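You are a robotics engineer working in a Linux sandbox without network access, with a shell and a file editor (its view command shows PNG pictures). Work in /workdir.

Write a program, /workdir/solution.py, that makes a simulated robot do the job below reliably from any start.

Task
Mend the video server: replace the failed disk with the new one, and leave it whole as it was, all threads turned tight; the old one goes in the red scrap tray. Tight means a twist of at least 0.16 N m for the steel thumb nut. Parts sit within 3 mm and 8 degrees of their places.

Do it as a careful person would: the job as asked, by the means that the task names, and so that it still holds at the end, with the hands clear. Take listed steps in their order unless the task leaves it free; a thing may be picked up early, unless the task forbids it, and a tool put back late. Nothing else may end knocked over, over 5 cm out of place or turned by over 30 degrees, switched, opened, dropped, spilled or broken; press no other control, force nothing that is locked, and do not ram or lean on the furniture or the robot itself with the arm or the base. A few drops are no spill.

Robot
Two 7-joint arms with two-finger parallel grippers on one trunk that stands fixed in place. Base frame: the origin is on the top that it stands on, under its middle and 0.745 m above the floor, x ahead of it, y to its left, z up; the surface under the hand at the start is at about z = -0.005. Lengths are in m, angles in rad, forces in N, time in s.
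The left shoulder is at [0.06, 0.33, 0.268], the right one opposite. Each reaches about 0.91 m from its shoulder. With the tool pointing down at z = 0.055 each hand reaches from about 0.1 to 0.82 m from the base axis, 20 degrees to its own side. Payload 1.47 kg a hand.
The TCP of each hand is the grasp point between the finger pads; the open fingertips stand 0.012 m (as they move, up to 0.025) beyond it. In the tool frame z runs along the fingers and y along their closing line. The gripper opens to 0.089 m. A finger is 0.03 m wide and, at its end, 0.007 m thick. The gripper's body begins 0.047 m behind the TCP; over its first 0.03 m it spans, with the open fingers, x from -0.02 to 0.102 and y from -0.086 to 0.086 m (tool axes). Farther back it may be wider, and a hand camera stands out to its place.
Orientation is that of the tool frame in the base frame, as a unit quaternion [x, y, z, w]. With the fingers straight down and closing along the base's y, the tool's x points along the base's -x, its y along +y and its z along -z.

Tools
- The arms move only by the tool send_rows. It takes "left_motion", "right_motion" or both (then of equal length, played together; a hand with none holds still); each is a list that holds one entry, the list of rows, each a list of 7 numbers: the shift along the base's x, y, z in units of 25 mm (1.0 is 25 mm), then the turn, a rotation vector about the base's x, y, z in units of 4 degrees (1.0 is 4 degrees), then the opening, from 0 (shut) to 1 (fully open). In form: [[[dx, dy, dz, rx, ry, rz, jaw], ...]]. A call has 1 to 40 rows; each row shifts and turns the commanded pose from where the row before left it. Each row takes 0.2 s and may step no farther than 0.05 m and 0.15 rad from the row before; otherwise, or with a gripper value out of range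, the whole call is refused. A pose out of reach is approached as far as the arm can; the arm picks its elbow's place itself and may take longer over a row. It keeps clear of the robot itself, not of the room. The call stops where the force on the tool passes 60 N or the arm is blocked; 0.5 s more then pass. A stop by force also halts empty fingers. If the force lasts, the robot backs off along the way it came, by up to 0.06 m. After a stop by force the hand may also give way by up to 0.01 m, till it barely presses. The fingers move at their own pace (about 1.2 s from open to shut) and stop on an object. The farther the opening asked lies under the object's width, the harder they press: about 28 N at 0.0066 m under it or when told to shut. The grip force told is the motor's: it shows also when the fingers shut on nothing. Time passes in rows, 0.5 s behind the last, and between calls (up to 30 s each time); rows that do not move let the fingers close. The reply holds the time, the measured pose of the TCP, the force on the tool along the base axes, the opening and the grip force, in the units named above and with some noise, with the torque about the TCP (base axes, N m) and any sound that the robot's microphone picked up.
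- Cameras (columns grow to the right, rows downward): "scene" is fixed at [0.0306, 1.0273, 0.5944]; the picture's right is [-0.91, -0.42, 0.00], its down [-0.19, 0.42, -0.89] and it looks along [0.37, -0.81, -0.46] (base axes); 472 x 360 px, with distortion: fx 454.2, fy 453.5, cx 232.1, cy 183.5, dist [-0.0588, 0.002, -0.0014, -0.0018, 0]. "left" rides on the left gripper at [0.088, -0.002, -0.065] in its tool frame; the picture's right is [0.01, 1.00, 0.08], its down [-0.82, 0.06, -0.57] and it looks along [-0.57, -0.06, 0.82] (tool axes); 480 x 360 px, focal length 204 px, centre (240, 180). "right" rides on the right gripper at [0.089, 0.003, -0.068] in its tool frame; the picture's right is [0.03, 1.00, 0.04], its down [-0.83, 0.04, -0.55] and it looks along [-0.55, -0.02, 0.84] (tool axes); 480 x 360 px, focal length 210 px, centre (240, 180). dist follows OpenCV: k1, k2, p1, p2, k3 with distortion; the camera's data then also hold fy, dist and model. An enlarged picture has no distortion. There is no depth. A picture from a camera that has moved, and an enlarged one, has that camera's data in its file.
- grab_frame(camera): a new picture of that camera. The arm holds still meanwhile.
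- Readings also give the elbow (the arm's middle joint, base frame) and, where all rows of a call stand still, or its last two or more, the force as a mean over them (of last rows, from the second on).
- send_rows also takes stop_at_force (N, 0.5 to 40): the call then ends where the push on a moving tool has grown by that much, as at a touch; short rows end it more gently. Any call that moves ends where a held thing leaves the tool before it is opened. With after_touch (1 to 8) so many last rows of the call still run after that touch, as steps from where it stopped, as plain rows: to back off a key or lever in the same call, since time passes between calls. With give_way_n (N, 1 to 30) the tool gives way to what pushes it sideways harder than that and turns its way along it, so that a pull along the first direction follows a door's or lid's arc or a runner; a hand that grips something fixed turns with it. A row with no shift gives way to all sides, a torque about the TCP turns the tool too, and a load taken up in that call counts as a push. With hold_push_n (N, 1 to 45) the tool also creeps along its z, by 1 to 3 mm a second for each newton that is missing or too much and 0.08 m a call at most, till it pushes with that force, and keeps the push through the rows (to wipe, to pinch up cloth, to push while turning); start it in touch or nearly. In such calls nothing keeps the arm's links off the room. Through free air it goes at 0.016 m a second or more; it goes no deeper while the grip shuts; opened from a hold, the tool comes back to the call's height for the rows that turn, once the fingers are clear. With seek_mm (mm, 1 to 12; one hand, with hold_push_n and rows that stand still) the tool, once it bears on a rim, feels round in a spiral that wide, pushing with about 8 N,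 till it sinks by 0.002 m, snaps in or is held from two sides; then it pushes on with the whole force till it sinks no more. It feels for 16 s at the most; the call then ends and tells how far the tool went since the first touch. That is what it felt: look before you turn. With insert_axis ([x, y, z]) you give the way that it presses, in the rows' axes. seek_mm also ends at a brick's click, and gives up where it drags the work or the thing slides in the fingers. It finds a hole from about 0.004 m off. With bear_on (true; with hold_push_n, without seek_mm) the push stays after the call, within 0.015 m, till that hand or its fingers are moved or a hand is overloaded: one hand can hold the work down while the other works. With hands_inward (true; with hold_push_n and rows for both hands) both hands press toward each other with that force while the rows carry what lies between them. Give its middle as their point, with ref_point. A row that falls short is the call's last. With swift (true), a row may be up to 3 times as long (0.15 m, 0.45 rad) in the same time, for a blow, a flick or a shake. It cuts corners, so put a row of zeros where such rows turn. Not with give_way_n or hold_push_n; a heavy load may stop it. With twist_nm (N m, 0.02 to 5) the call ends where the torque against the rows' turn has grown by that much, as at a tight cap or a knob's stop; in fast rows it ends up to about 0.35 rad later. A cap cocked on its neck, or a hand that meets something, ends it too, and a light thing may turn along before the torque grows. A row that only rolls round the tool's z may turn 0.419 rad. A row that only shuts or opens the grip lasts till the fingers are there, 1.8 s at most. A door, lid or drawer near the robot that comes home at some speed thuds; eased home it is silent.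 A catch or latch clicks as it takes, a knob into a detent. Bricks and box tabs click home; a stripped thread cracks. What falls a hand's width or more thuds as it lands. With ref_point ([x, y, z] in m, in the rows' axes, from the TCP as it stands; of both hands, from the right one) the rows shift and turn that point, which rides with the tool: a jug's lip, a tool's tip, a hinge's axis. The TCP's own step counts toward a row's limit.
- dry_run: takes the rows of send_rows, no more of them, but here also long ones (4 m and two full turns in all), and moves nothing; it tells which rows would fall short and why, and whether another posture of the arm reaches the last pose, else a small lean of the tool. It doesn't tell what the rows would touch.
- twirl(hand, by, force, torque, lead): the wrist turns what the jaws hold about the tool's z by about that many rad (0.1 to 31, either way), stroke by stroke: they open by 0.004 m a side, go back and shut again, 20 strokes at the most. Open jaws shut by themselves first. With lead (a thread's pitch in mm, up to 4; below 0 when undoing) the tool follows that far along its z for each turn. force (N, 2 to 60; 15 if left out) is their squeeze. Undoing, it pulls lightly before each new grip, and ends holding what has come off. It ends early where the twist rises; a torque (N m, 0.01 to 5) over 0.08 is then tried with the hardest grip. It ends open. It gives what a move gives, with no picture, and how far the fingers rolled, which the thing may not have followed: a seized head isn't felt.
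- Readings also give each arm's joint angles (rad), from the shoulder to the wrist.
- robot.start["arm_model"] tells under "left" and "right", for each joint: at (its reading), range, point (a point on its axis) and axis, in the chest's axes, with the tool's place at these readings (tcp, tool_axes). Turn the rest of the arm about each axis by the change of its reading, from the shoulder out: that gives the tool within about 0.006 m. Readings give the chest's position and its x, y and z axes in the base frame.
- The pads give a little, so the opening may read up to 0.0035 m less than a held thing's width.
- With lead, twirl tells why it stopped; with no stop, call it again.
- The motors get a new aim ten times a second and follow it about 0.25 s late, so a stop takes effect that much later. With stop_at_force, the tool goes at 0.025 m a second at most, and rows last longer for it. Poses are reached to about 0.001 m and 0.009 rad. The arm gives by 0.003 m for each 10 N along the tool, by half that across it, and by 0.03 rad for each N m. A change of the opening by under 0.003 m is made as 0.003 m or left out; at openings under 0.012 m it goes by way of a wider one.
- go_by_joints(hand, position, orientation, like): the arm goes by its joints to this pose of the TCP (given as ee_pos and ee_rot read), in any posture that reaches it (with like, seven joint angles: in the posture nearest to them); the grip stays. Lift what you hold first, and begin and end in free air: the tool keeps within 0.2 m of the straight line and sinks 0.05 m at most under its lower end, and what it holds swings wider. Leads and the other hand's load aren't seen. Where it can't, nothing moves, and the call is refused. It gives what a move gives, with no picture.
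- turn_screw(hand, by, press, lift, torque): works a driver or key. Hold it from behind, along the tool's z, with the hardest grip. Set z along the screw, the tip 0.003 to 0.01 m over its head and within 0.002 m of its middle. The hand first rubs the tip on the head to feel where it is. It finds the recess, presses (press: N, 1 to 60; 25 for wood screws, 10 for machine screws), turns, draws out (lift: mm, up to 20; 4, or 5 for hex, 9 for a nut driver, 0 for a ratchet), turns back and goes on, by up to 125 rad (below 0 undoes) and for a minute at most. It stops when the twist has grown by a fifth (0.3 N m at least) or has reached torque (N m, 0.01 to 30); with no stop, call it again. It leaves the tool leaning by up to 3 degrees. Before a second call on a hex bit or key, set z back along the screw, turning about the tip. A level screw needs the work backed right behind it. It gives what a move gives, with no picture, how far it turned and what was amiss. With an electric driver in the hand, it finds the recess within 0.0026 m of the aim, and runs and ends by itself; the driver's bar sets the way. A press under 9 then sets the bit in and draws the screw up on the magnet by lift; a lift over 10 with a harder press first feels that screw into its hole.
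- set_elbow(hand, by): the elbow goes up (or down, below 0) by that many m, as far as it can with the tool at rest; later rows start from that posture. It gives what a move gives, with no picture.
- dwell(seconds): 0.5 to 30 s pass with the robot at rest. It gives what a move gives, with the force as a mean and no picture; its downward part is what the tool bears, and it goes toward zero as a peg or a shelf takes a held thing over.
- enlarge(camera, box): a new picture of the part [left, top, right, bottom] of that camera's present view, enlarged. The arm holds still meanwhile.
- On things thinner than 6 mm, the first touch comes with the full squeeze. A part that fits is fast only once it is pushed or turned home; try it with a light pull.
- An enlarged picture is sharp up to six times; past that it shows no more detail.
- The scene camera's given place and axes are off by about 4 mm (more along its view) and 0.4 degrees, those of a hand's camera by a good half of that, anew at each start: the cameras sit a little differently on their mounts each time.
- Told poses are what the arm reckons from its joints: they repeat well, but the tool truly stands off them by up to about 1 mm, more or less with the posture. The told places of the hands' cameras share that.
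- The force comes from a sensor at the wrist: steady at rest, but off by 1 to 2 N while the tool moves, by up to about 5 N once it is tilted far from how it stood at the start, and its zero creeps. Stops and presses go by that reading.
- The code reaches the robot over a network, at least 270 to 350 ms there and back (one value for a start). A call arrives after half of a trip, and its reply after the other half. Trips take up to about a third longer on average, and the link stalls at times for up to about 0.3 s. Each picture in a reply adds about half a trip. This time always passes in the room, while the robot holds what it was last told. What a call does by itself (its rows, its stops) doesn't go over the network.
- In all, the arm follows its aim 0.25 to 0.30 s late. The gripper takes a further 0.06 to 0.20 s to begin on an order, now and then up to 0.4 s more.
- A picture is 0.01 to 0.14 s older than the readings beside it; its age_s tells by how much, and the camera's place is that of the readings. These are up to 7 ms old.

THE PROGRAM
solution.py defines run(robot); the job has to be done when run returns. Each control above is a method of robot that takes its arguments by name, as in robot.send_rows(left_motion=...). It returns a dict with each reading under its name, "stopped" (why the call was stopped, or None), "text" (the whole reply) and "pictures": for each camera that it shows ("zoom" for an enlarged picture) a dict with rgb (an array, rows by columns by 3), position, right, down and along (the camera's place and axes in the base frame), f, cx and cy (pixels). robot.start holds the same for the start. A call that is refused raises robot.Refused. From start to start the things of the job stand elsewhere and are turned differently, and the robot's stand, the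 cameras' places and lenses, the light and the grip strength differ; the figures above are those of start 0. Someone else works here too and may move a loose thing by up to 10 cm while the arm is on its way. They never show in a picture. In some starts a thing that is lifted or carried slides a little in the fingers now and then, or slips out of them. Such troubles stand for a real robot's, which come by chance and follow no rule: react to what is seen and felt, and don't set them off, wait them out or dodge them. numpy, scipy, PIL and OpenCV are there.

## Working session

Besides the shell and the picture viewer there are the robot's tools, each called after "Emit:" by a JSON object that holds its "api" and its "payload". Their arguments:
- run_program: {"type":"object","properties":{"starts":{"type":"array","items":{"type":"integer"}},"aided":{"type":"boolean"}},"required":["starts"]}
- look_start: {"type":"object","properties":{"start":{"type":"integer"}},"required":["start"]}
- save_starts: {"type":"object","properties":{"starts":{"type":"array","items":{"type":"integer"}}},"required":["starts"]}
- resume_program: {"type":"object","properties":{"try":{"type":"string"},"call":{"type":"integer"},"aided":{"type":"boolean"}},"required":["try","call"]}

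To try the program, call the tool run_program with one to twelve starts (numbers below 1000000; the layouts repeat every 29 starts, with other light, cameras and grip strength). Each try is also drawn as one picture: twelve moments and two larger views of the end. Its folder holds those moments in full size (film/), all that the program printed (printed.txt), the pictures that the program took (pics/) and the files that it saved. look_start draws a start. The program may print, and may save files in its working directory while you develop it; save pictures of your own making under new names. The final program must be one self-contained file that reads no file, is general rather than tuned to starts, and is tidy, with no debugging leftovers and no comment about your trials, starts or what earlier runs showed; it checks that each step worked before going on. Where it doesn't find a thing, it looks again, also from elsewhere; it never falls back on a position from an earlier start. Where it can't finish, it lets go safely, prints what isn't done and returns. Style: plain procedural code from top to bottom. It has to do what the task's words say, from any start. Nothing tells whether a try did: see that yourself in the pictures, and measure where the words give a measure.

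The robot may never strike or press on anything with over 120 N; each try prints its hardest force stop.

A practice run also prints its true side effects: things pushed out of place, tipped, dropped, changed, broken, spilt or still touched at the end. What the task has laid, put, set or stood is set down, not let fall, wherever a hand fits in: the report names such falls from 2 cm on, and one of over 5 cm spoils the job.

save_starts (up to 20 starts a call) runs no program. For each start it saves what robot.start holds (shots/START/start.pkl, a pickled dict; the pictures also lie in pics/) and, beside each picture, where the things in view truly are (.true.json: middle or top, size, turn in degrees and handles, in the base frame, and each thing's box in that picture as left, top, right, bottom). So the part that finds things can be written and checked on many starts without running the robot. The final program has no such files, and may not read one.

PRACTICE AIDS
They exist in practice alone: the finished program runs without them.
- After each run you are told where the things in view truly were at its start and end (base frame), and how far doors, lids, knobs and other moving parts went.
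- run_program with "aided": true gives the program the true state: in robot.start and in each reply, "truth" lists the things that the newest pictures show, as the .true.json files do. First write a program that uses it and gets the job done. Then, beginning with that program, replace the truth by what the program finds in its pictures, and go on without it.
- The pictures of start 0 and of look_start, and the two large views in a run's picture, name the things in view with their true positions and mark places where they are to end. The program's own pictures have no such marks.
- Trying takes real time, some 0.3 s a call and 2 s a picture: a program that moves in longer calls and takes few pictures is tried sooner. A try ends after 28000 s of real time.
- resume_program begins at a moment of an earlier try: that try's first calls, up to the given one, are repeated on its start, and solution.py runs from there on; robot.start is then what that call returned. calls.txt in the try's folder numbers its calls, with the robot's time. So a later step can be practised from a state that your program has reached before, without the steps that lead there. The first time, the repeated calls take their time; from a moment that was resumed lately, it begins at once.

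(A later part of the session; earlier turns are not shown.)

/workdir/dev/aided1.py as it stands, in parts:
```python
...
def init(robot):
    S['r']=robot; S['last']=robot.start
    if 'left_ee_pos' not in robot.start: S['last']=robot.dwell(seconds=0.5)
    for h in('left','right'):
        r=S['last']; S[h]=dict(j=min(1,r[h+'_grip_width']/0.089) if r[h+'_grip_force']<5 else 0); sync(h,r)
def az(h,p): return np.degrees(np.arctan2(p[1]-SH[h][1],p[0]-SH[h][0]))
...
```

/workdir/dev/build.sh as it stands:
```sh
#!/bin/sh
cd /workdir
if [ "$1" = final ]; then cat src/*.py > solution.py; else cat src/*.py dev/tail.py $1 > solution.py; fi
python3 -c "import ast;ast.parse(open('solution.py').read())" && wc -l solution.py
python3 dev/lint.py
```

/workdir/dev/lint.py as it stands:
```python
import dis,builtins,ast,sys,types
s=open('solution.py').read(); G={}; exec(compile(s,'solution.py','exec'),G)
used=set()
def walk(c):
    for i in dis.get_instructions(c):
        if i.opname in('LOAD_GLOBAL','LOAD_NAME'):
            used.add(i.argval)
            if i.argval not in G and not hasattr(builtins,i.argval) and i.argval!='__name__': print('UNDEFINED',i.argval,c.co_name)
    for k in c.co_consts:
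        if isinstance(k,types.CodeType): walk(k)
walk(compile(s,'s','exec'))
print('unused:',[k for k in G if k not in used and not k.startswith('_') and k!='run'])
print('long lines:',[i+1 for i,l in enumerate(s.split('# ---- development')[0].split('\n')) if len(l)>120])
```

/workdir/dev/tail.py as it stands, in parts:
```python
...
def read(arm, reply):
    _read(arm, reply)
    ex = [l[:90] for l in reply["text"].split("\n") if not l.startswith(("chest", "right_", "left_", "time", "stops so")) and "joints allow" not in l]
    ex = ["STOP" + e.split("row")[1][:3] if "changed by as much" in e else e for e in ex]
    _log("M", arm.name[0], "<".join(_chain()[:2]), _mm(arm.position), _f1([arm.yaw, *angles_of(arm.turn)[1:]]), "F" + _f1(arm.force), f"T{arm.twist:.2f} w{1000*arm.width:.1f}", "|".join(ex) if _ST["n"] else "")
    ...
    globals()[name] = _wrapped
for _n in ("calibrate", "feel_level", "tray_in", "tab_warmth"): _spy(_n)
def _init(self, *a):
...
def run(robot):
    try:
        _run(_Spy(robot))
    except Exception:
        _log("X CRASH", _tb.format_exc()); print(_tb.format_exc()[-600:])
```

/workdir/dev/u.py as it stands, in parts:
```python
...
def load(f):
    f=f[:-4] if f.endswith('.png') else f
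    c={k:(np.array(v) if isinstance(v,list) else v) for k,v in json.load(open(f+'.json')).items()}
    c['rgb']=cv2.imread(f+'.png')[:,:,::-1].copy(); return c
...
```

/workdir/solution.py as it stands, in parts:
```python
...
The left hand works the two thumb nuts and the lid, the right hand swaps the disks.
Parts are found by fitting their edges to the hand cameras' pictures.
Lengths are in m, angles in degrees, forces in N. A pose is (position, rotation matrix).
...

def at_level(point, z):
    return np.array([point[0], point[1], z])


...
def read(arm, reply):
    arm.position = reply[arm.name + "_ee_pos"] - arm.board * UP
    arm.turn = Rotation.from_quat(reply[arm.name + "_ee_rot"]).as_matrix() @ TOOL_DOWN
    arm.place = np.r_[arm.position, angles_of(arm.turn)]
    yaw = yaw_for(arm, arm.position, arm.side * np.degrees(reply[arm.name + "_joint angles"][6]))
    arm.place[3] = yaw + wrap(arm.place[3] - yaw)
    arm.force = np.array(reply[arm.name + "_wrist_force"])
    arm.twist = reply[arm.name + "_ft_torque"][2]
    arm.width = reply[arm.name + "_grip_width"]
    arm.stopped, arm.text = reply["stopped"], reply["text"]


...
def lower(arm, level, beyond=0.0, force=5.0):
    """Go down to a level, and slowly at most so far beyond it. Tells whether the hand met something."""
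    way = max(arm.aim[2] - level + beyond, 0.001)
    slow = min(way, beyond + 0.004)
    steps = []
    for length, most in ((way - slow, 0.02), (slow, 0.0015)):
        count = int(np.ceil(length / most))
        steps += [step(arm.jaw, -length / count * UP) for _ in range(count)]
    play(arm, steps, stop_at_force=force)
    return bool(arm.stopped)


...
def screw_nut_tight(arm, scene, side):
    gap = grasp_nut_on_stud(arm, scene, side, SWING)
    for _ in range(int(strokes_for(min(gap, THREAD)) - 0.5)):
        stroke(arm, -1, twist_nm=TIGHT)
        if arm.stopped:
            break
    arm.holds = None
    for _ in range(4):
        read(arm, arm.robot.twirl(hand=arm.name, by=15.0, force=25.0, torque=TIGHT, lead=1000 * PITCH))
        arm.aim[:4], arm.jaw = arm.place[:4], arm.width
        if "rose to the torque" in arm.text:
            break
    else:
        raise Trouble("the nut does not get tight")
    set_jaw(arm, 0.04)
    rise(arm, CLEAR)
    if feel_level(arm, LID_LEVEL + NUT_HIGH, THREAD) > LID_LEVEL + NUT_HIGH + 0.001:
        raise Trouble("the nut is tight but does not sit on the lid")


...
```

Emit:
{"api": "run_program", "payload": {"starts": [0,4,5,7,8,9,10,11,12,13,14,15], "aided": true}}

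```text
start 0: the program ran to its end; ended at 0 s after 0 calls; force stops 0; side effects: none; picture: runs/017_start0/film.png
truly, at the start (base frame, m): server lid middle [0.355, 0.097, 0.202], turned -73.0 degrees; new disk middle [0.359, -0.093, 0.089], turned -85.0 degrees; steel thumb nut middle [0.328, 0.187, 0.201], turned -73.0 degrees; steel thumb nut middle [0.382, 0.007, 0.201], turned -73.0 degrees; red scrap tray top [0.373, -0.237, 0.009], turned 96.0 degrees; video server middle [0.355, 0.097, 0.104], turned -73.0 degrees; grey kitting board middle [0.34, 0.096, 0.02], turned -84.0 degrees
truly, at the end (base frame, m): server lid middle [0.355, 0.097, 0.202], turned -73.0 degrees; new disk middle [0.359, -0.093, 0.089], turned -85.0 degrees; steel thumb nut middle [0.328, 0.187, 0.201], turned -73.0 degrees; steel thumb nut middle [0.382, 0.007, 0.201], turned -73.0 degrees; red scrap tray top [0.373, -0.237, 0.009], turned 96.0 degrees; video server middle [0.355, 0.097, 0.104], turned -73.0 degrees; grey kitting board middle [0.34, 0.096, 0.02], turned -84.0 degrees
obot, LEFT), make_arm(robot, RIGHT)
                  ~~~~~~~~^^^^^^^^^^^^^
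  File "solution.py", line 298, in make_arm
    read(arm, robot.start)
    ~~~~^^^^^^^^^^^^^^^^^^
  File "solution.py", line 903, in read
    _log("M", arm.name[0], "<".join(_chain()[:2]), _mm(arm.position), _f1([arm.yaw, *angles_of(arm.turn)[1:]]), "F" + _f1(arm.force), f"T{arm.twist:.2f} w{1000*arm.width:.1f}", "|".join(ex) if _ST["n"] else "")
                                                                           ^^^^^^^
AttributeError: 'types.SimpleNamespace' object has no attribute 'yaw'. Did you mean: 'jaw'?

start 4: the program ran to its end; ended at 0 s after 0 calls; force stops 0; side effects: none; picture: runs/017_start4/film.png
truly, at the start (base frame, m): server lid middle [0.346, 0.146, 0.205], turned -78.0 degrees; new disk middle [0.348, -0.03, 0.093], turned 94.0 degrees; steel thumb nut middle [0.327, 0.238, 0.204], turned -78.0 degrees; steel thumb nut middle [0.365, 0.054, 0.204], turned -78.0 degrees; red scrap tray top [0.364, -0.17, 0.012], turned 97.0 degrees; video server middle [0.346, 0.146, 0.108], turned -78.0 degrees; grey kitting board middle [0.336, 0.159, 0.023], turned -86.0 degrees; red scrap tray middle [0.364, -0.17, 0.025], turned 97.0 degrees; teal t-shirt middle [0.56, -0.432, 0.043], its own corners (two of the hem, then the upper outer ends) [[0.568, -0.561, 0.004], [0.536, -0.422, 0.004], [0.693, -0.523, 0.003], [0.504, -0.512, 0.003]], the middle of its top edge [0.583, -0.298, 0.007], 13% lying open; server leaflet middle [0.604, 0.478, 0.131], turned -84.0 degrees
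truly, at the end (base frame, m): server lid middle [0.346, 0.146, 0.205], turned -78.0 degrees; new disk middle [0.348, -0.03, 0.093], turned 94.0 degrees; steel thumb nut middle [0.327, 0.238, 0.204], turned -78.0 degrees; steel thumb nut middle [0.365, 0.054, 0.204], turned -78.0 degrees; red scrap tray top [0.364, -0.17, 0.012], turned 97.0 degrees; video server middle [0.346, 0.146, 0.108], turned -78.0 degrees; grey kitting board middle [0.336, 0.159, 0.023], turned -86.0 degrees; red scrap tray middle [0.364, -0.17, 0.025], turned 97.0 degrees; teal t-shirt middle [0.56, -0.432, 0.043], its own corners (two of the hem, then the upper outer ends) [[0.568, -0.561, 0.004], [0.536, -0.422, 0.004], [0.693, -0.523, 0.003], [0.504, -0.512, 0.003]], the middle of its top edge [0.583, -0.298, 0.007], 13% lying open; server leaflet middle [0.604, 0.478, 0.131], turned -84.0 degrees
obot, LEFT), make_arm(robot, RIGHT)
                  ~~~~~~~~^^^^^^^^^^^^^
  File "solution.py", line 298, in make_arm
    read(arm, robot.start)
    ~~~~^^^^^^^^^^^^^^^^^^
  File "solution.py", line 903, in read
    _log("M", arm.name[0], "<".join(_chain()[:2]), _mm(arm.position), _f1([arm.yaw, *angles_of(arm.turn)[1:]]), "F" + _f1(arm.force), f"T{arm.twist:.2f} w{1000*arm.width:.1f}", "|".join(ex) if _ST["n"] else "")
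                                                                           ^^^^^^^
AttributeError: 'types.SimpleNamespace' object has no attribute 'yaw'. Did you mean: 'jaw'?

start 5: the program ran to its end; ended at 0 s after 0 calls; force stops 0; side effects: none; picture: runs/017_start5/film.png
truly, at the start (base frame, m): server lid middle [0.39, 0.124, 0.197], turned -94.0 degrees; new disk middle [0.388, -0.044, 0.085], turned 94.0 degrees; steel thumb nut middle [0.396, 0.218, 0.196], turned -94.0 degrees; steel thumb nut middle [0.384, 0.03, 0.196], turned -94.0 degrees; red scrap tray top [0.398, -0.162, 0.004], turned 91.0 degrees; video server middle [0.39, 0.124, 0.1], turned -94.0 degrees; red scrap tray middle [0.398, -0.162, 0.017], turned 91.0 degrees; grey kitting board middle [0.375, 0.146, 0.015], turned -86.0 degrees; green kitting board middle [0.56, 0.158, 0.73], turned -86.0 degrees
truly, at the end (base frame, m): server lid middle [0.39, 0.124, 0.197], turned -94.0 degrees; new disk middle [0.388, -0.044, 0.085], turned 94.0 degrees; steel thumb nut middle [0.396, 0.218, 0.196], turned -94.0 degrees; steel thumb nut middle [0.384, 0.03, 0.196], turned -94.0 degrees; red scrap tray top [0.398, -0.162, 0.004], turned 91.0 degrees; video server middle [0.39, 0.124, 0.1], turned -94.0 degrees; red scrap tray middle [0.398, -0.162, 0.017], turned 91.0 degrees; grey kitting board middle [0.375, 0.146, 0.015], turned -86.0 degrees; green kitting board middle [0.56, 0.158, 0.73], turned -86.0 degrees
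obot, LEFT), make_arm(robot, RIGHT)
                  ~~~~~~~~^^^^^^^^^^^^^
  File "solution.py", line 298, in make_arm
    read(arm, robot.start)
    ~~~~^^^^^^^^^^^^^^^^^^
  File "solution.py", line 903, in read
    _log("M", arm.name[0], "<".join(_chain()[:2]), _mm(arm.position), _f1([arm.yaw, *angles_of(arm.turn)[1:]]), "F" + _f1(arm.force), f"T{arm.twist:.2f} w{1000*arm.width:.1f}", "|".join(ex) if _ST["n"] else "")
                                                                           ^^^^^^^
AttributeError: 'types.SimpleNamespace' object has no attribute 'yaw'. Did you mean: 'jaw'?

start 7: the program ran to its end; ended at 0 s after 0 calls; force stops 0; side effects: none; picture: runs/017_start7/film.png
truly, at the start (base frame, m): server lid middle [0.327, -0.014, 0.201], turned -97.0 degrees; new disk middle [0.314, -0.192, 0.088], turned 87.0 degrees; steel thumb nut middle [0.338, 0.079, 0.2], turned -97.0 degrees; steel thumb nut middle [0.316, -0.108, 0.2], turned -97.0 degrees; red scrap tray top [0.312, -0.345, 0.008], turned 89.0 degrees; video server middle [0.327, -0.014, 0.103], turned -97.0 degrees; grey kitting board middle [0.324, -0.002, 0.019], turned -93.0 degrees; red scrap tray middle [0.312, -0.345, 0.021], turned 89.0 degrees; green kitting board middle [0.509, -0.013, 0.733], turned -93.0 degrees; terminal block middle [0.421, 0.193, 0.746], turned -93.0 degrees; steel power box middle [0.509, -0.013, 0.771], turned -93.0 degrees; terminal block middle [0.423, 0.23, 0.746], turned -93.0 degrees; server leaflet middle [0.632, 0.333, 0.126], turned -96.0 degrees; terminal block middle [0.425, 0.267, 0.746], turned -93.0 degrees
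truly, at the end (base frame, m): server lid middle [0.327, -0.014, 0.201], turned -97.0 degrees; new disk middle [0.314, -0.192, 0.088], turned 87.0 degrees; steel thumb nut middle [0.338, 0.079, 0.2], turned -97.0 degrees; steel thumb nut middle [0.316, -0.108, 0.2], turned -97.0 degrees; red scrap tray top [0.312, -0.345, 0.008], turned 89.0 degrees; video server middle [0.327, -0.014, 0.103], turned -97.0 degrees; grey kitting board middle [0.324, -0.002, 0.019], turned -93.0 degrees; red scrap tray middle [0.312, -0.345, 0.021], turned 89.0 degrees; green kitting board middle [0.509, -0.013, 0.733], turned -93.0 degrees; terminal block middle [0.421, 0.193, 0.746], turned -93.0 degrees; steel power box middle [0.509, -0.013, 0.771], turned -93.0 degrees; terminal block middle [0.423, 0.23, 0.746], turned -93.0 degrees; server leaflet middle [0.632, 0.333, 0.126], turned -96.0 degrees; terminal block middle [0.425, 0.267, 0.746], turned -93.0 degrees
obot, LEFT), make_arm(robot, RIGHT)
                  ~~~~~~~~^^^^^^^^^^^^^
  File "solution.py", line 298, in make_arm
    read(arm, robot.start)
    ~~~~^^^^^^^^^^^^^^^^^^
  File "solution.py", line 903, in read
    _log("M", arm.name[0], "<".join(_chain()[:2]), _mm(arm.position), _f1([arm.yaw, *angles_of(arm.turn)[1:]]), "F" + _f1(arm.force), f"T{arm.twist:.2f} w{1000*arm.width:.1f}", "|".join(ex) if _ST["n"] else "")
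                                                                           ^^^^^^^
AttributeError: 'types.SimpleNamespace' object has no attribute 'yaw'. Did you mean: 'jaw'?

start 8: the program ran to its end; ended at 0 s after 0 calls; force stops 0; side effects: none; picture: runs/017_start8/film.png
truly, at the start (base frame, m): server lid middle [0.385, 0.125, 0.206], turned -96.0 degrees; new disk middle [0.368, -0.081, 0.094], turned 85.0 degrees; steel thumb nut middle [0.395, 0.218, 0.205], turned -96.0 degrees; steel thumb nut middle [0.375, 0.031, 0.205], turned -96.0 degrees; red scrap tray top [0.369, -0.209, 0.013], turned 86.0 degrees; video server middle [0.385, 0.125, 0.109], turned -96.0 degrees; red scrap tray middle [0.369, -0.209, 0.026], turned 86.0 degrees; grey kitting board middle [0.383, 0.108, 0.024], turned -95.0 degrees
truly, at the end (base frame, m): server lid middle [0.385, 0.125, 0.206], turned -96.0 degrees; new disk middle [0.368, -0.081, 0.094], turned 85.0 degrees; steel thumb nut middle [0.395, 0.218, 0.205], turned -96.0 degrees; steel thumb nut middle [0.375, 0.031, 0.205], turned -96.0 degrees; red scrap tray top [0.369, -0.209, 0.013], turned 86.0 degrees; video server middle [0.385, 0.125, 0.109], turned -96.0 degrees; red scrap tray middle [0.369, -0.209, 0.026], turned 86.0 degrees; grey kitting board middle [0.383, 0.108, 0.024], turned -95.0 degrees
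obot, LEFT), make_arm(robot, RIGHT)
                  ~~~~~~~~^^^^^^^^^^^^^
  File "solution.py", line 298, in make_arm
    read(arm, robot.start)
    ~~~~^^^^^^^^^^^^^^^^^^
  File "solution.py", line 903, in read
    _log("M", arm.name[0], "<".join(_chain()[:2]), _mm(arm.position), _f1([arm.yaw, *angles_of(arm.turn)[1:]]), "F" + _f1(arm.force), f"T{arm.twist:.2f} w{1000*arm.width:.1f}", "|".join(ex) if _ST["n"] else "")
                                                                           ^^^^^^^
AttributeError: 'types.SimpleNamespace' object has no attribute 'yaw'. Did you mean: 'jaw'?

start 9: the program ran to its end; ended at 0 s after 0 calls; force stops 0; side effects: none; picture: runs/017_start9/film.png
truly, at the start (base frame, m): server lid middle [0.355, 0.08, 0.2], turned -79.0 degrees; new disk middle [0.366, -0.109, 0.088], turned 96.0 degrees; steel thumb nut middle [0.337, 0.172, 0.199], turned -79.0 degrees; steel thumb nut middle [0.374, -0.013, 0.199], turned -79.0 degrees; red scrap tray top [0.394, -0.229, 0.007], turned 102.0 degrees; video server middle [0.355, 0.08, 0.103], turned -79.0 degrees; red scrap tray middle [0.394, -0.229, 0.021], turned 102.0 degrees; grey kitting board middle [0.345, 0.08, 0.018], turned -84.0 degrees
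truly, at the end (base frame, m): server lid middle [0.355, 0.08, 0.2], turned -79.0 degrees; new disk middle [0.366, -0.109, 0.088], turned 96.0 degrees; steel thumb nut middle [0.337, 0.172, 0.199], turned -79.0 degrees; steel thumb nut middle [0.374, -0.013, 0.199], turned -79.0 degrees; red scrap tray top [0.394, -0.229, 0.007], turned 102.0 degrees; video server middle [0.355, 0.08, 0.103], turned -79.0 degrees; red scrap tray middle [0.394, -0.229, 0.021], turned 102.0 degrees; grey kitting board middle [0.345, 0.08, 0.018], turned -84.0 degrees
obot, LEFT), make_arm(robot, RIGHT)
                  ~~~~~~~~^^^^^^^^^^^^^
  File "solution.py", line 298, in make_arm
    read(arm, robot.start)
    ~~~~^^^^^^^^^^^^^^^^^^
  File "solution.py", line 903, in read
    _log("M", arm.name[0], "<".join(_chain()[:2]), _mm(arm.position), _f1([arm.yaw, *angles_of(arm.turn)[1:]]), "F" + _f1(arm.force), f"T{arm.twist:.2f} w{1000*arm.width:.1f}", "|".join(ex) if _ST["n"] else "")
                                                                           ^^^^^^^
AttributeError: 'types.SimpleNamespace' object has no attribute 'yaw'. Did you mean: 'jaw'?

start 10: the program ran to its end; ended at 0 s after 0 calls; force stops 0; side effects: none; picture: runs/017_start10/film.png
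truly, at the start (base frame, m): server lid middle [0.366, 0.12, 0.198], turned -82.0 degrees; new disk middle [0.373, -0.067, 0.086], turned 93.0 degrees; steel thumb nut middle [0.353, 0.213, 0.197], turned -82.0 degrees; steel thumb nut middle [0.38, 0.027, 0.197], turned -82.0 degrees; red scrap tray top [0.382, -0.212, 0.005], turned 93.0 degrees; brass thumb nut middle [0.454, -0.157, 0.739], turned -87.0 degrees; video server middle [0.366, 0.12, 0.101], turned -82.0 degrees; relay middle [0.45, -0.087, 0.745], turned -87.0 degrees; red scrap tray middle [0.382, -0.212, 0.018], turned 93.0 degrees; terminal block middle [0.435, 0.327, 0.744], turned -87.0 degrees; steel power box middle [0.546, 0.134, 0.769], turned -87.0 degrees; green kitting board middle [0.546, 0.134, 0.731], turned -87.0 degrees; terminal block middle [0.432, 0.364, 0.744], turned -87.0 degrees; grey kitting board middle [0.362, 0.123, 0.016], turned -87.0 degrees; terminal block middle [0.43, 0.401, 0.744], turned -87.0 degrees
truly, at the end (base frame, m): server lid middle [0.366, 0.12, 0.198], turned -82.0 degrees; new disk middle [0.373, -0.067, 0.086], turned 93.0 degrees; steel thumb nut middle [0.353, 0.213, 0.197], turned -82.0 degrees; steel thumb nut middle [0.38, 0.027, 0.197], turned -82.0 degrees; red scrap tray top [0.382, -0.212, 0.005], turned 93.0 degrees; brass thumb nut middle [0.454, -0.157, 0.739], turned -87.0 degrees; video server middle [0.366, 0.12, 0.101], turned -82.0 degrees; relay middle [0.45, -0.087, 0.745], turned -87.0 degrees; red scrap tray middle [0.382, -0.212, 0.018], turned 93.0 degrees; terminal block middle [0.435, 0.327, 0.744], turned -87.0 degrees; steel power box middle [0.546, 0.134, 0.769], turned -87.0 degrees; green kitting board middle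 [0.546, 0.134, 0.731], turned -87.0 degrees; terminal block middle [0.432, 0.364, 0.744], turned -87.0 degrees; grey kitting board middle [0.362, 0.123, 0.016], turned -87.0 degrees; terminal block middle [0.43, 0.401, 0.744], turned -87.0 degrees
obot, LEFT), make_arm(robot, RIGHT)
                  ~~~~~~~~^^^^^^^^^^^^^
  File "solution.py", line 298, in make_arm
    read(arm, robot.start)
    ~~~~^^^^^^^^^^^^^^^^^^
  File "solution.py", line 903, in read
    _log("M", arm.name[0], "<".join(_chain()[:2]), _mm(arm.position), _f1([arm.yaw, *angles_of(arm.turn)[1:]]), "F" + _f1(arm.force), f"T{arm.twist:.2f} w{1000*arm.width:.1f}", "|".join(ex) if _ST["n"] else "")
                                                                           ^^^^^^^
AttributeError: 'types.SimpleNamespace' object has no attribute 'yaw'. Did you mean: 'jaw'?

start 11: the program ran to its end; ended at 0 s after 0 calls; force stops 0; side effects: none; picture: runs/017_start11/film.png
truly, at the start (base frame, m): server lid middle [0.4, 0.125, 0.198], turned -102.0 degrees; new disk middle [0.379, -0.069, 0.086], turned 87.0 degrees; steel thumb nut middle [0.419, 0.217, 0.197], turned -102.0 degrees; steel thumb nut middle [0.381, 0.033, 0.197], turned -102.0 degrees; red scrap tray top [0.384, -0.203, 0.005], turned 85.0 degrees; video server middle [0.4, 0.125, 0.101], turned -102.0 degrees
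truly, at the end (base frame, m): server lid middle [0.4, 0.125, 0.198], turned -102.0 degrees; new disk middle [0.379, -0.069, 0.086], turned 87.0 degrees; steel thumb nut middle [0.419, 0.217, 0.197], turned -102.0 degrees; steel thumb nut middle [0.381, 0.033, 0.197], turned -102.0 degrees; red scrap tray top [0.384, -0.203, 0.005], turned 85.0 degrees; video server middle [0.4, 0.125, 0.101], turned -102.0 degrees
obot, LEFT), make_arm(robot, RIGHT)
                  ~~~~~~~~^^^^^^^^^^^^^
  File "solution.py", line 298, in make_arm
    read(arm, robot.start)
    ~~~~^^^^^^^^^^^^^^^^^^
  File "solution.py", line 903, in read
    _log("M", arm.name[0], "<".join(_chain()[:2]), _mm(arm.position), _f1([arm.yaw, *angles_of(arm.turn)[1:]]), "F" + _f1(arm.force), f"T{arm.twist:.2f} w{1000*arm.width:.1f}", "|".join(ex) if _ST["n"] else "")
                                                                           ^^^^^^^
AttributeError: 'types.SimpleNamespace' object has no attribute 'yaw'. Did you mean: 'jaw'?

start 12: the program ran to its end; ended at 0 s after 0 calls; force stops 0; side effects: none; picture: runs/017_start12/film.png
truly, at the start (base frame, m): server lid middle [0.335, 0.141, 0.206], turned -80.0 degrees; new disk middle [0.355, -0.06, 0.093], turned 91.0 degrees; steel thumb nut middle [0.318, 0.233, 0.205], turned -80.0 degrees; steel thumb nut middle [0.352, 0.048, 0.205], turned -80.0 degrees; red scrap tray top [0.364, -0.194, 0.013], turned 82.0 degrees; video server middle [0.335, 0.141, 0.108], turned -80.0 degrees; grey kitting board middle [0.352, 0.13, 0.024], turned -89.0 degrees; red scrap tray middle [0.364, -0.194, 0.027], turned 82.0 degrees
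truly, at the end (base frame, m): server lid middle [0.335, 0.141, 0.206], turned -80.0 degrees; new disk middle [0.355, -0.06, 0.093], turned 91.0 degrees; steel thumb nut middle [0.318, 0.233, 0.205], turned -80.0 degrees; steel thumb nut middle [0.352, 0.048, 0.205], turned -80.0 degrees; red scrap tray top [0.364, -0.194, 0.013], turned 82.0 degrees; video server middle [0.335, 0.141, 0.108], turned -80.0 degrees; grey kitting board middle [0.352, 0.13, 0.024], turned -89.0 degrees; red scrap tray middle [0.364, -0.194, 0.027], turned 82.0 degrees
obot, LEFT), make_arm(robot, RIGHT)
                  ~~~~~~~~^^^^^^^^^^^^^
  File "solution.py", line 298, in make_arm
    read(arm, robot.start)
    ~~~~^^^^^^^^^^^^^^^^^^
  File "solution.py", line 903, in read
    _log("M", arm.name[0], "<".join(_chain()[:2]), _mm(arm.position), _f1([arm.yaw, *angles_of(arm.turn)[1:]]), "F" + _f1(arm.force), f"T{arm.twist:.2f} w{1000*arm.width:.1f}", "|".join(ex) if _ST["n"] else "")
                                                                           ^^^^^^^
AttributeError: 'types.SimpleNamespace' object has no attribute 'yaw'. Did you mean: 'jaw'?

start 13: the program ran to its end; ended at 0 s after 0 calls; force stops 0; side effects: none; picture: runs/017_start13/film.png
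truly, at the start (base frame, m): server lid middle [0.34, 0.094, 0.205], turned -85.0 degrees; new disk middle [0.356, -0.096, 0.092], turned 95.0 degrees; steel thumb nut middle [0.332, 0.187, 0.204], turned -85.0 degrees; steel thumb nut middle [0.348, 0.0, 0.204], turned -85.0 degrees; red scrap tray top [0.386, -0.221, 0.012], turned 91.0 degrees; video server middle [0.34, 0.094, 0.107], turned -85.0 degrees
truly, at the end (base frame, m): server lid middle [0.34, 0.094, 0.205], turned -85.0 degrees; new disk middle [0.356, -0.096, 0.092], turned 95.0 degrees; steel thumb nut middle [0.332, 0.187, 0.204], turned -85.0 degrees; steel thumb nut middle [0.348, 0.0, 0.204], turned -85.0 degrees; red scrap tray top [0.386, -0.221, 0.012], turned 91.0 degrees; video server middle [0.34, 0.094, 0.107], turned -85.0 degrees
obot, LEFT), make_arm(robot, RIGHT)
                  ~~~~~~~~^^^^^^^^^^^^^
  File "solution.py", line 298, in make_arm
    read(arm, robot.start)
    ~~~~^^^^^^^^^^^^^^^^^^
  File "solution.py", line 903, in read
    _log("M", arm.name[0], "<".join(_chain()[:2]), _mm(arm.position), _f1([arm.yaw, *angles_of(arm.turn)[1:]]), "F" + _f1(arm.force), f"T{arm.twist:.2f} w{1000*arm.width:.1f}", "|".join(ex) if _ST["n"] else "")
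                                                                           ^^^^^^^
AttributeError: 'types.SimpleNamespace' object has no attribute 'yaw'. Did you mean: 'jaw'?

start 14: the program ran to its end; ended at 0 s after 0 calls; force stops 0; side effects: none; picture: runs/017_start14/film.png
truly, at the start (base frame, m): server lid middle [0.33, 0.089, 0.2], turned -99.0 degrees; new disk middle [0.363, -0.098, 0.087], turned 95.0 degrees; steel thumb nut middle [0.345, 0.182, 0.199], turned -99.0 degrees; steel thumb nut middle [0.316, -0.004, 0.199], turned -99.0 degrees; red scrap tray top [0.376, -0.232, 0.007], turned 92.0 degrees; video server middle [0.33, 0.089, 0.102], turned -99.0 degrees; relay middle [0.44, -0.116, 0.747], turned -85.0 degrees; brass thumb nut middle [0.446, -0.186, 0.741], turned -85.0 degrees; grey kitting board middle [0.347, 0.091, 0.018], turned -85.0 degrees; terminal block middle [0.415, 0.298, 0.745], turned -85.0 degrees; green kitting board middle [0.531, 0.107, 0.732], turned -85.0 degrees; steel power box middle [0.531, 0.107, 0.77], turned -85.0 degrees; terminal block middle [0.412, 0.335, 0.745], turned -85.0 degrees; red scrap tray middle [0.376, -0.232, 0.022], turned 92.0 degrees; terminal block middle [0.409, 0.372, 0.745], turned -85.0 degrees; terminal block middle [0.406, 0.409, 0.745], turned -85.0 degrees
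truly, at the end (base frame, m): server lid middle [0.33, 0.089, 0.2], turned -99.0 degrees; new disk middle [0.363, -0.098, 0.087], turned 95.0 degrees; steel thumb nut middle [0.345, 0.182, 0.199], turned -99.0 degrees; steel thumb nut middle [0.316, -0.004, 0.199], turned -99.0 degrees; red scrap tray top [0.376, -0.232, 0.007], turned 92.0 degrees; video server middle [0.33, 0.089, 0.102], turned -99.0 degrees; relay middle [0.44, -0.116, 0.747], turned -85.0 degrees; brass thumb nut middle [0.446, -0.186, 0.741], turned -85.0 degrees; grey kitting board middle [0.347, 0.091, 0.018], turned -85.0 degrees; terminal block middle [0.415, 0.298, 0.745], turned -85.0 degrees; green kitting board middle [0.531, 0.107, 0.732], turned -85.0 degrees; steel power box middle [0.531, 0.107, 0.77], turned -85.0 degrees; terminal block middle [0.412, 0.335, 0.745], turned -85.0 degrees; red scrap tray middle [0.376, -0.232, 0.022], turned 92.0 degrees; terminal block middle [0.409, 0.372, 0.745], turned -85.0 degrees; terminal block middle [0.406, 0.409, 0.745], turned -85.0 degrees
obot, LEFT), make_arm(robot, RIGHT)
                  ~~~~~~~~^^^^^^^^^^^^^
  File "solution.py", line 298, in make_arm
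    read(arm, robot.start)
    ~~~~^^^^^^^^^^^^^^^^^^
  File "solution.py", line 903, in read
    _log("M", arm.name[0], "<".join(_chain()[:2]), _mm(arm.position), _f1([arm.yaw, *angles_of(arm.turn)[1:]]), "F" + _f1(arm.force), f"T{arm.twist:.2f} w{1000*arm.width:.1f}", "|".join(ex) if _ST["n"] else "")
                                                                           ^^^^^^^
AttributeError: 'types.SimpleNamespace' object has no attribute 'yaw'. Did you mean: 'jaw'?

start 15: the program ran to its end; ended at 0 s after 0 calls; force stops 0; side effects: none; picture: runs/017_start15/film.png
truly, at the start (base frame, m): server lid middle [0.354, 0.074, 0.204], turned -89.0 degrees; new disk middle [0.329, -0.109, 0.091], turned 85.0 degrees; steel thumb nut middle [0.352, 0.168, 0.203], turned -89.0 degrees; steel thumb nut middle [0.355, -0.02, 0.203], turned -89.0 degrees; red scrap tray top [0.315, -0.253, 0.011], turned 85.0 degrees; video server middle [0.354, 0.074, 0.106], turned -89.0 degrees; red scrap tray middle [0.315, -0.253, 0.025], turned 85.0 degrees; grey kitting board middle [0.347, 0.08, 0.022], turned -95.0 degrees
truly, at the end (base frame, m): server lid middle [0.354, 0.074, 0.204], turned -89.0 degrees; new disk middle [0.329, -0.109, 0.091], turned 85.0 degrees; steel thumb nut middle [0.352, 0.168, 0.203], turned -89.0 degrees; steel thumb nut middle [0.355, -0.02, 0.203], turned -89.0 degrees; red scrap tray top [0.315, -0.253, 0.011], turned 85.0 degrees; video server middle [0.354, 0.074, 0.106], turned -89.0 degrees; red scrap tray middle [0.315, -0.253, 0.025], turned 85.0 degrees; grey kitting board middle [0.347, 0.08, 0.022], turned -95.0 degrees
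obot, LEFT), make_arm(robot, RIGHT)
                  ~~~~~~~~^^^^^^^^^^^^^
  File "solution.py", line 298, in make_arm
    read(arm, robot.start)
    ~~~~^^^^^^^^^^^^^^^^^^
  File "solution.py", line 903, in read
    _log("M", arm.name[0], "<".join(_chain()[:2]), _mm(arm.position), _f1([arm.yaw, *angles_of(arm.turn)[1:]]), "F" + _f1(arm.force), f"T{arm.twist:.2f} w{1000*arm.width:.1f}", "|".join(ex) if _ST["n"] else "")
                                                                           ^^^^^^^
AttributeError: 'types.SimpleNamespace' object has no attribute 'yaw'. Did you mean: 'jaw'?
```

```bash
cd /workdir && sed -i 's/_f1(\[arm.yaw, \*angles_of(arm.turn)\[1:\]\])/_f1(arm.place[3:])/; s/print(_tb.format_exc()\[-600:\])/print("CRASH", _tb.format_exc()[-100:])/' dev/tail.py
cat > dev/mock.py <<'E'
# kinematic smoke test: exercises all code paths with faked contacts and sightings; argv[1] = chance of a faked fault
import sys,os,pickle,random,io,contextlib,numpy as np,traceback
from scipy.spatial.transform import Rotation as R
src=open('/workdir/solution.py').read(); start=pickle.load(open('/workdir/shots/1/start.pkl','rb'))
os.makedirs('/tmp/mock',exist_ok=True); os.chdir('/tmp/mock')
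def frames():
    f=sys._getframe(1); out={}
    while f: out.setdefault(f.f_code.co_name,f.f_locals); f=f.f_back
    return out
class Robot:
    class Refused(Exception): pass
    def __init__(s,p):
        s.start=start; s.t=0; s.n=0; s.bad=lambda k=1:random.random()<p*k
        s.a={h:dict(p=np.array(start[h+'_ee_pos']),R=R.from_quat(start[h+'_ee_rot']),w=0.089,held=0) for h in('left','right')}
    def reply(s,stopped=None,text=''):
        r=dict(stopped=stopped,text=text,time_s=s.t); s.n+=1; assert s.n<6000,'endless'
        for h,a in s.a.items():
            sg=1 if h=='left' else -1; x=a['R'].apply([-1,0,0])
            rel=(np.arctan2(x[1],x[0])-np.arctan2(a['p'][1]-sg*0.33,a['p'][0]-0.06))%(2*np.pi)-np.pi
            r.update({h+'_ee_pos':a['p'].tolist(),h+'_ee_rot':a['R'].as_quat().tolist(),h+'_wrist_force':[0,0,0],h+'_ft_torque':[0,0,a.get('T',0)],h+'_grip_width':a['w'],h+'_grip_force':0,h+'_joint angles':[0]*6+[sg*rel],h+'_elbow':[0,0,0.5]})
        return r
    def send_rows(s,left_motion=None,right_motion=None,**k):
        a=s.a['left' if left_motion else 'right']; rows=(left_motion or right_motion)[0]; F=frames(); z0=a['p'][2]
        assert 1<=len(rows)<=40 and all(type(x) is float for r in rows for x in r)
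        for r in np.array(rows):
            v=np.radians(r[3:6]*4); roll=np.linalg.norm(np.cross(v,a['R'].apply([0,0,1])))<0.005
            assert np.linalg.norm(r[:3])<=2.0001 and np.linalg.norm(v)<=(0.419 if roll else 0.15) and 0<=r[6]<=1,r
            a['p']=a['p']+r[:3]*0.025; a['R']=R.from_rotvec(v)*a['R']
        s.t+=0.2*len(rows)+0.9
        if 'grasp' in F and r[6]==0: a['held']=0 if s.bad() else F['grasp']['width']
        elif r[6]*0.089>a['held'] or s.bad(0.1): a['held']=0
        a['w']=max(r[6]*0.089,a['held']); a['T']=0.3 if 'tighten' in F and abs(np.array(rows)[:,5]).sum()>0 and random.random()<0.5 else 0
        if 'land' in F and 'stop_at_force' in k and a['p'][2]<F['land']['level']:
            a['p'][2]=F['land']['level']+0.0015+(0.02 if s.bad() else 0); return s.reply('force')
        if 'stop_at_force' in k and s.bad(): return s.reply('force')
        if 'twist_nm' in k and random.random()<0.3: return s.reply('twist')
        return s.reply(None,'heard: pop snap' if 'strain' in F and not s.bad() else '')
    def twirl(s,hand,**k): s.a[hand].update(w=0.032,held=0); return s.reply(None,'' if s.bad() else 'rose to the torque')
    def dwell(s,seconds): return s.reply()
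    def go_by_joints(s,hand,position,orientation,like=None):
        if s.bad(): raise s.Refused('no')
        s.a[hand].update(p=np.array(position),R=R.from_quat(orientation)); return s.reply()
    def cam(s,h):
        c=dict(start['pictures'][h])
        if h=='scene': return c
        a=s.a[h]; d=a['R']*R.from_quat(start[h+'_ee_rot']).inv()
        c['position']=a['p']+d.apply(c['position']-start[h+'_ee_pos'])
        for k in('right','down','along'): c[k]=d.apply(c[k])
        return c
    def grab_frame(s,camera): return dict(pictures={camera:s.cam(camera)},stopped=None,text='')
    def enlarge(s,camera,box):
        assert 0<=box[0]<box[2]<=480 and 0<=box[1]<box[3]<=360,box
        return dict(pictures={'zoom':s.cam(camera)},stopped=None,text='')
seen=set()
def once(p,seed):
    random.seed(seed); G={}; exec(compile(src,'solution.py','exec'),G); rob=Robot(p); real=dict(G)
    def match(cam,model,centre,reach,step,turns,freedoms,*a,**k):
        key=getattr(model,'__name__','p'),len(freedoms)
        if key not in seen: seen.add(key); real['match'](cam,model,centre,min(reach,3*step),step,turns[:2],freedoms,*a,**k)
        return [((np.array(centre),turns[len(turns)//2]),0.1 if rob.bad() else 0.9)]
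    def tab_warmth(cam,disk):
        real['tab_warmth'](cam,disk); F=frames()
        return -0.5 if any('new' in k or 'spare' in k for k in F) else 0.5
    def tray_in(cam,centre,*a,**k):
        real['tray_in'](cam,centre,*a,**k); return None if rob.bad() else (G['at_level'](centre,0.004),np.eye(3))
    G.update(match=match,tab_warmth=tab_warmth,tray_in=tray_in)
    o=io.StringIO()
    with contextlib.redirect_stdout(o):
        try: G['run'](rob)
        except Exception: print('CRASH',traceback.format_exc())
    if 'CRASH' in o.getvalue():
        print('seed',seed,open('log.txt').read()[-900:] if '_LOG' in G else o.getvalue()[-900:]); sys.exit(1)
    return f"{rob.n} calls {rob.t:.0f}s: "+o.getvalue().strip().split('\n')[-1][:100]
print('mock:',once(0,0))
n=int(sys.argv[1]) if len(sys.argv)>1 else 6
for i in range(n): once(0.03*(1+i%4),i)
print('mock faults ok')
E
sed -i 's/python3 dev\/lint.py/python3 dev\/lint.py; python3 dev\/mock.py/' dev/build.sh; sh dev/build.sh
```

```text
929 solution.py
unused: ['WHEEL_HIGH', 'COLLAR_RADIUS', 'on_level']
long lines: []
mock: 135 calls 358s: putting on the lid: the lid did not go over the studs
mock faults ok
```

```bash
cd /workdir && sed -i "s/a\['p'\]\[2\]<F\['land'\]\['level'\]:/a['p'][2]<F['land']['level']+F['land']['arm'].board:/; s/F\['land'\]\['level'\]+0.0015/F['land']['level']+F['land']['arm'].board+0.0015/" dev/mock.py; sh dev/build.sh
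```

```text
929 solution.py
unused: ['WHEEL_HIGH', 'COLLAR_RADIUS', 'on_level']
long lines: []
mock: 193 calls 478s: done
mock faults ok
```

Emit:
{"api": "run_program", "payload": {"starts": [0,7,11], "aided": true}}

```text
start 0: the program ran to its end; ended at 739 s after 272 calls; force stops 0; side effects: none; picture: runs/018_start0/film.png
truly, at the start (base frame, m): server lid middle [0.355, 0.097, 0.202], turned -73.0 degrees; new disk middle [0.359, -0.093, 0.089], turned -85.0 degrees; steel thumb nut middle [0.328, 0.187, 0.201], turned -73.0 degrees; steel thumb nut middle [0.382, 0.007, 0.201], turned -73.0 degrees; red scrap tray top [0.373, -0.237, 0.009], turned 96.0 degrees; video server middle [0.355, 0.097, 0.104], turned -73.0 degrees; grey kitting board middle [0.34, 0.096, 0.02], turned -84.0 degrees
truly, at the end (base frame, m): server lid middle [0.356, 0.097, 0.202], turned -73.0 degrees; steel thumb nut middle [0.328, 0.187, 0.201], turned 2.0 degrees; steel thumb nut middle [0.382, 0.007, 0.201], turned -122.0 degrees; failed disk middle [0.372, -0.239, 0.093], turned -84.0 degrees; red scrap tray top [0.373, -0.237, 0.008], turned 96.0 degrees; red scrap tray middle [0.373, -0.237, 0.021], turned 96.0 degrees; server leaflet middle [0.603, 0.474, 0.127], turned -84.0 degrees; teal t-shirt middle [0.583, -0.488, 0.04], its own corners (two of the hem, then the upper outer ends) [[0.594, -0.617, 0.001], [0.559, -0.479, 0.0], [0.718, -0.575, 0.0], [0.529, -0.57, 0.0]], the middle of its top edge [0.601, -0.353, 0.004], 13% lying open; grey tote middle [0.603, -0.486, 0.043], turned 6.0 degrees
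done

start 7: the program ran to its end; ended at 304 s after 106 calls; force stops 0; side effects: the hand isn't clear of nvr lid; picture: runs/018_start7/film.png
truly, at the start (base frame, m): server lid middle [0.327, -0.014, 0.201], turned -97.0 degrees; new disk middle [0.314, -0.192, 0.088], turned 87.0 degrees; steel thumb nut middle [0.338, 0.079, 0.2], turned -97.0 degrees; steel thumb nut middle [0.316, -0.108, 0.2], turned -97.0 degrees; red scrap tray top [0.312, -0.345, 0.008], turned 89.0 degrees; video server middle [0.327, -0.014, 0.103], turned -97.0 degrees; grey kitting board middle [0.324, -0.002, 0.019], turned -93.0 degrees; red scrap tray middle [0.312, -0.345, 0.021], turned 89.0 degrees; green kitting board middle [0.509, -0.013, 0.733], turned -93.0 degrees; terminal block middle [0.421, 0.193, 0.746], turned -93.0 degrees; steel power box middle [0.509, -0.013, 0.771], turned -93.0 degrees; terminal block middle [0.423, 0.23, 0.746], turned -93.0 degrees; server leaflet middle [0.632, 0.333, 0.126], turned -96.0 degrees; terminal block middle [0.425, 0.267, 0.746], turned -93.0 degrees
truly, at the end (base frame, m): server lid middle [0.327, 0.024, 0.209], turned -97.0 degrees; new disk middle [0.314, -0.192, 0.088], turned 87.0 degrees; steel thumb nut middle [0.366, 0.078, 0.213], turned -113.0 degrees; steel thumb nut middle [0.291, -0.037, 0.202], turned -5.0 degrees; red scrap tray top [0.312, -0.345, 0.008], turned 89.0 degrees; video server middle [0.327, -0.014, 0.103], turned -97.0 degrees; grey kitting board middle [0.324, -0.002, 0.019], turned -93.0 degrees; red scrap tray middle [0.312, -0.345, 0.021], turned 89.0 degrees; teal t-shirt middle [0.474, -0.617, 0.039], its own corners (two of the hem, then the upper outer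 ends) [[0.466, -0.746, 0.0], [0.452, -0.604, -0.001], [0.595, -0.723, -0.001], [0.409, -0.689, -0.001]], the middle of its top edge [0.513, -0.486, 0.002], 13% lying open; server leaflet middle [0.632, 0.333, 0.126], turned -96.0 degrees
taking off the lid: the lid slipped out of the fingers

start 11: the program ran to its end; ended at 544 s after 212 calls; force stops 0; side effects: nvr nut1 is still touched; picture: runs/018_start11/film.png
truly, at the start (base frame, m): server lid middle [0.4, 0.125, 0.198], turned -102.0 degrees; new disk middle [0.379, -0.069, 0.086], turned 87.0 degrees; steel thumb nut middle [0.419, 0.217, 0.197], turned -102.0 degrees; steel thumb nut middle [0.381, 0.033, 0.197], turned -102.0 degrees; red scrap tray top [0.384, -0.203, 0.005], turned 85.0 degrees; video server middle [0.4, 0.125, 0.101], turned -102.0 degrees
truly, at the end (base frame, m): server lid middle [0.401, 0.124, 0.198], turned -102.0 degrees; steel thumb nut middle [0.445, 0.176, 0.197], turned -120.0 degrees; steel thumb nut middle [0.381, 0.032, 0.206], turned -12.0 degrees; failed disk middle [0.385, -0.204, 0.09], turned -96.0 degrees; red scrap tray top [0.385, -0.203, 0.005], turned 85.0 degrees; video server middle [0.4, 0.124, 0.1], turned -102.0 degrees; grey kitting board middle [0.39, 0.12, 0.016], turned -93.0 degrees; red scrap tray middle [0.385, -0.203, 0.02], turned 85.0 degrees; teal t-shirt middle [0.538, -0.495, 0.036], its own corners (two of the hem, then the upper outer ends) [[0.53, -0.624, -0.003], [0.516, -0.482, -0.004], [0.659, -0.602, -0.004], [0.473, -0.567, -0.004]], the middle of its top edge [0.578, -0.365, 0.0], 13% lying open; grey tote middle [0.559, -0.496, 0.036], turned -3.0 degrees
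setting on the right nut: the nut did not go onto its stud
```

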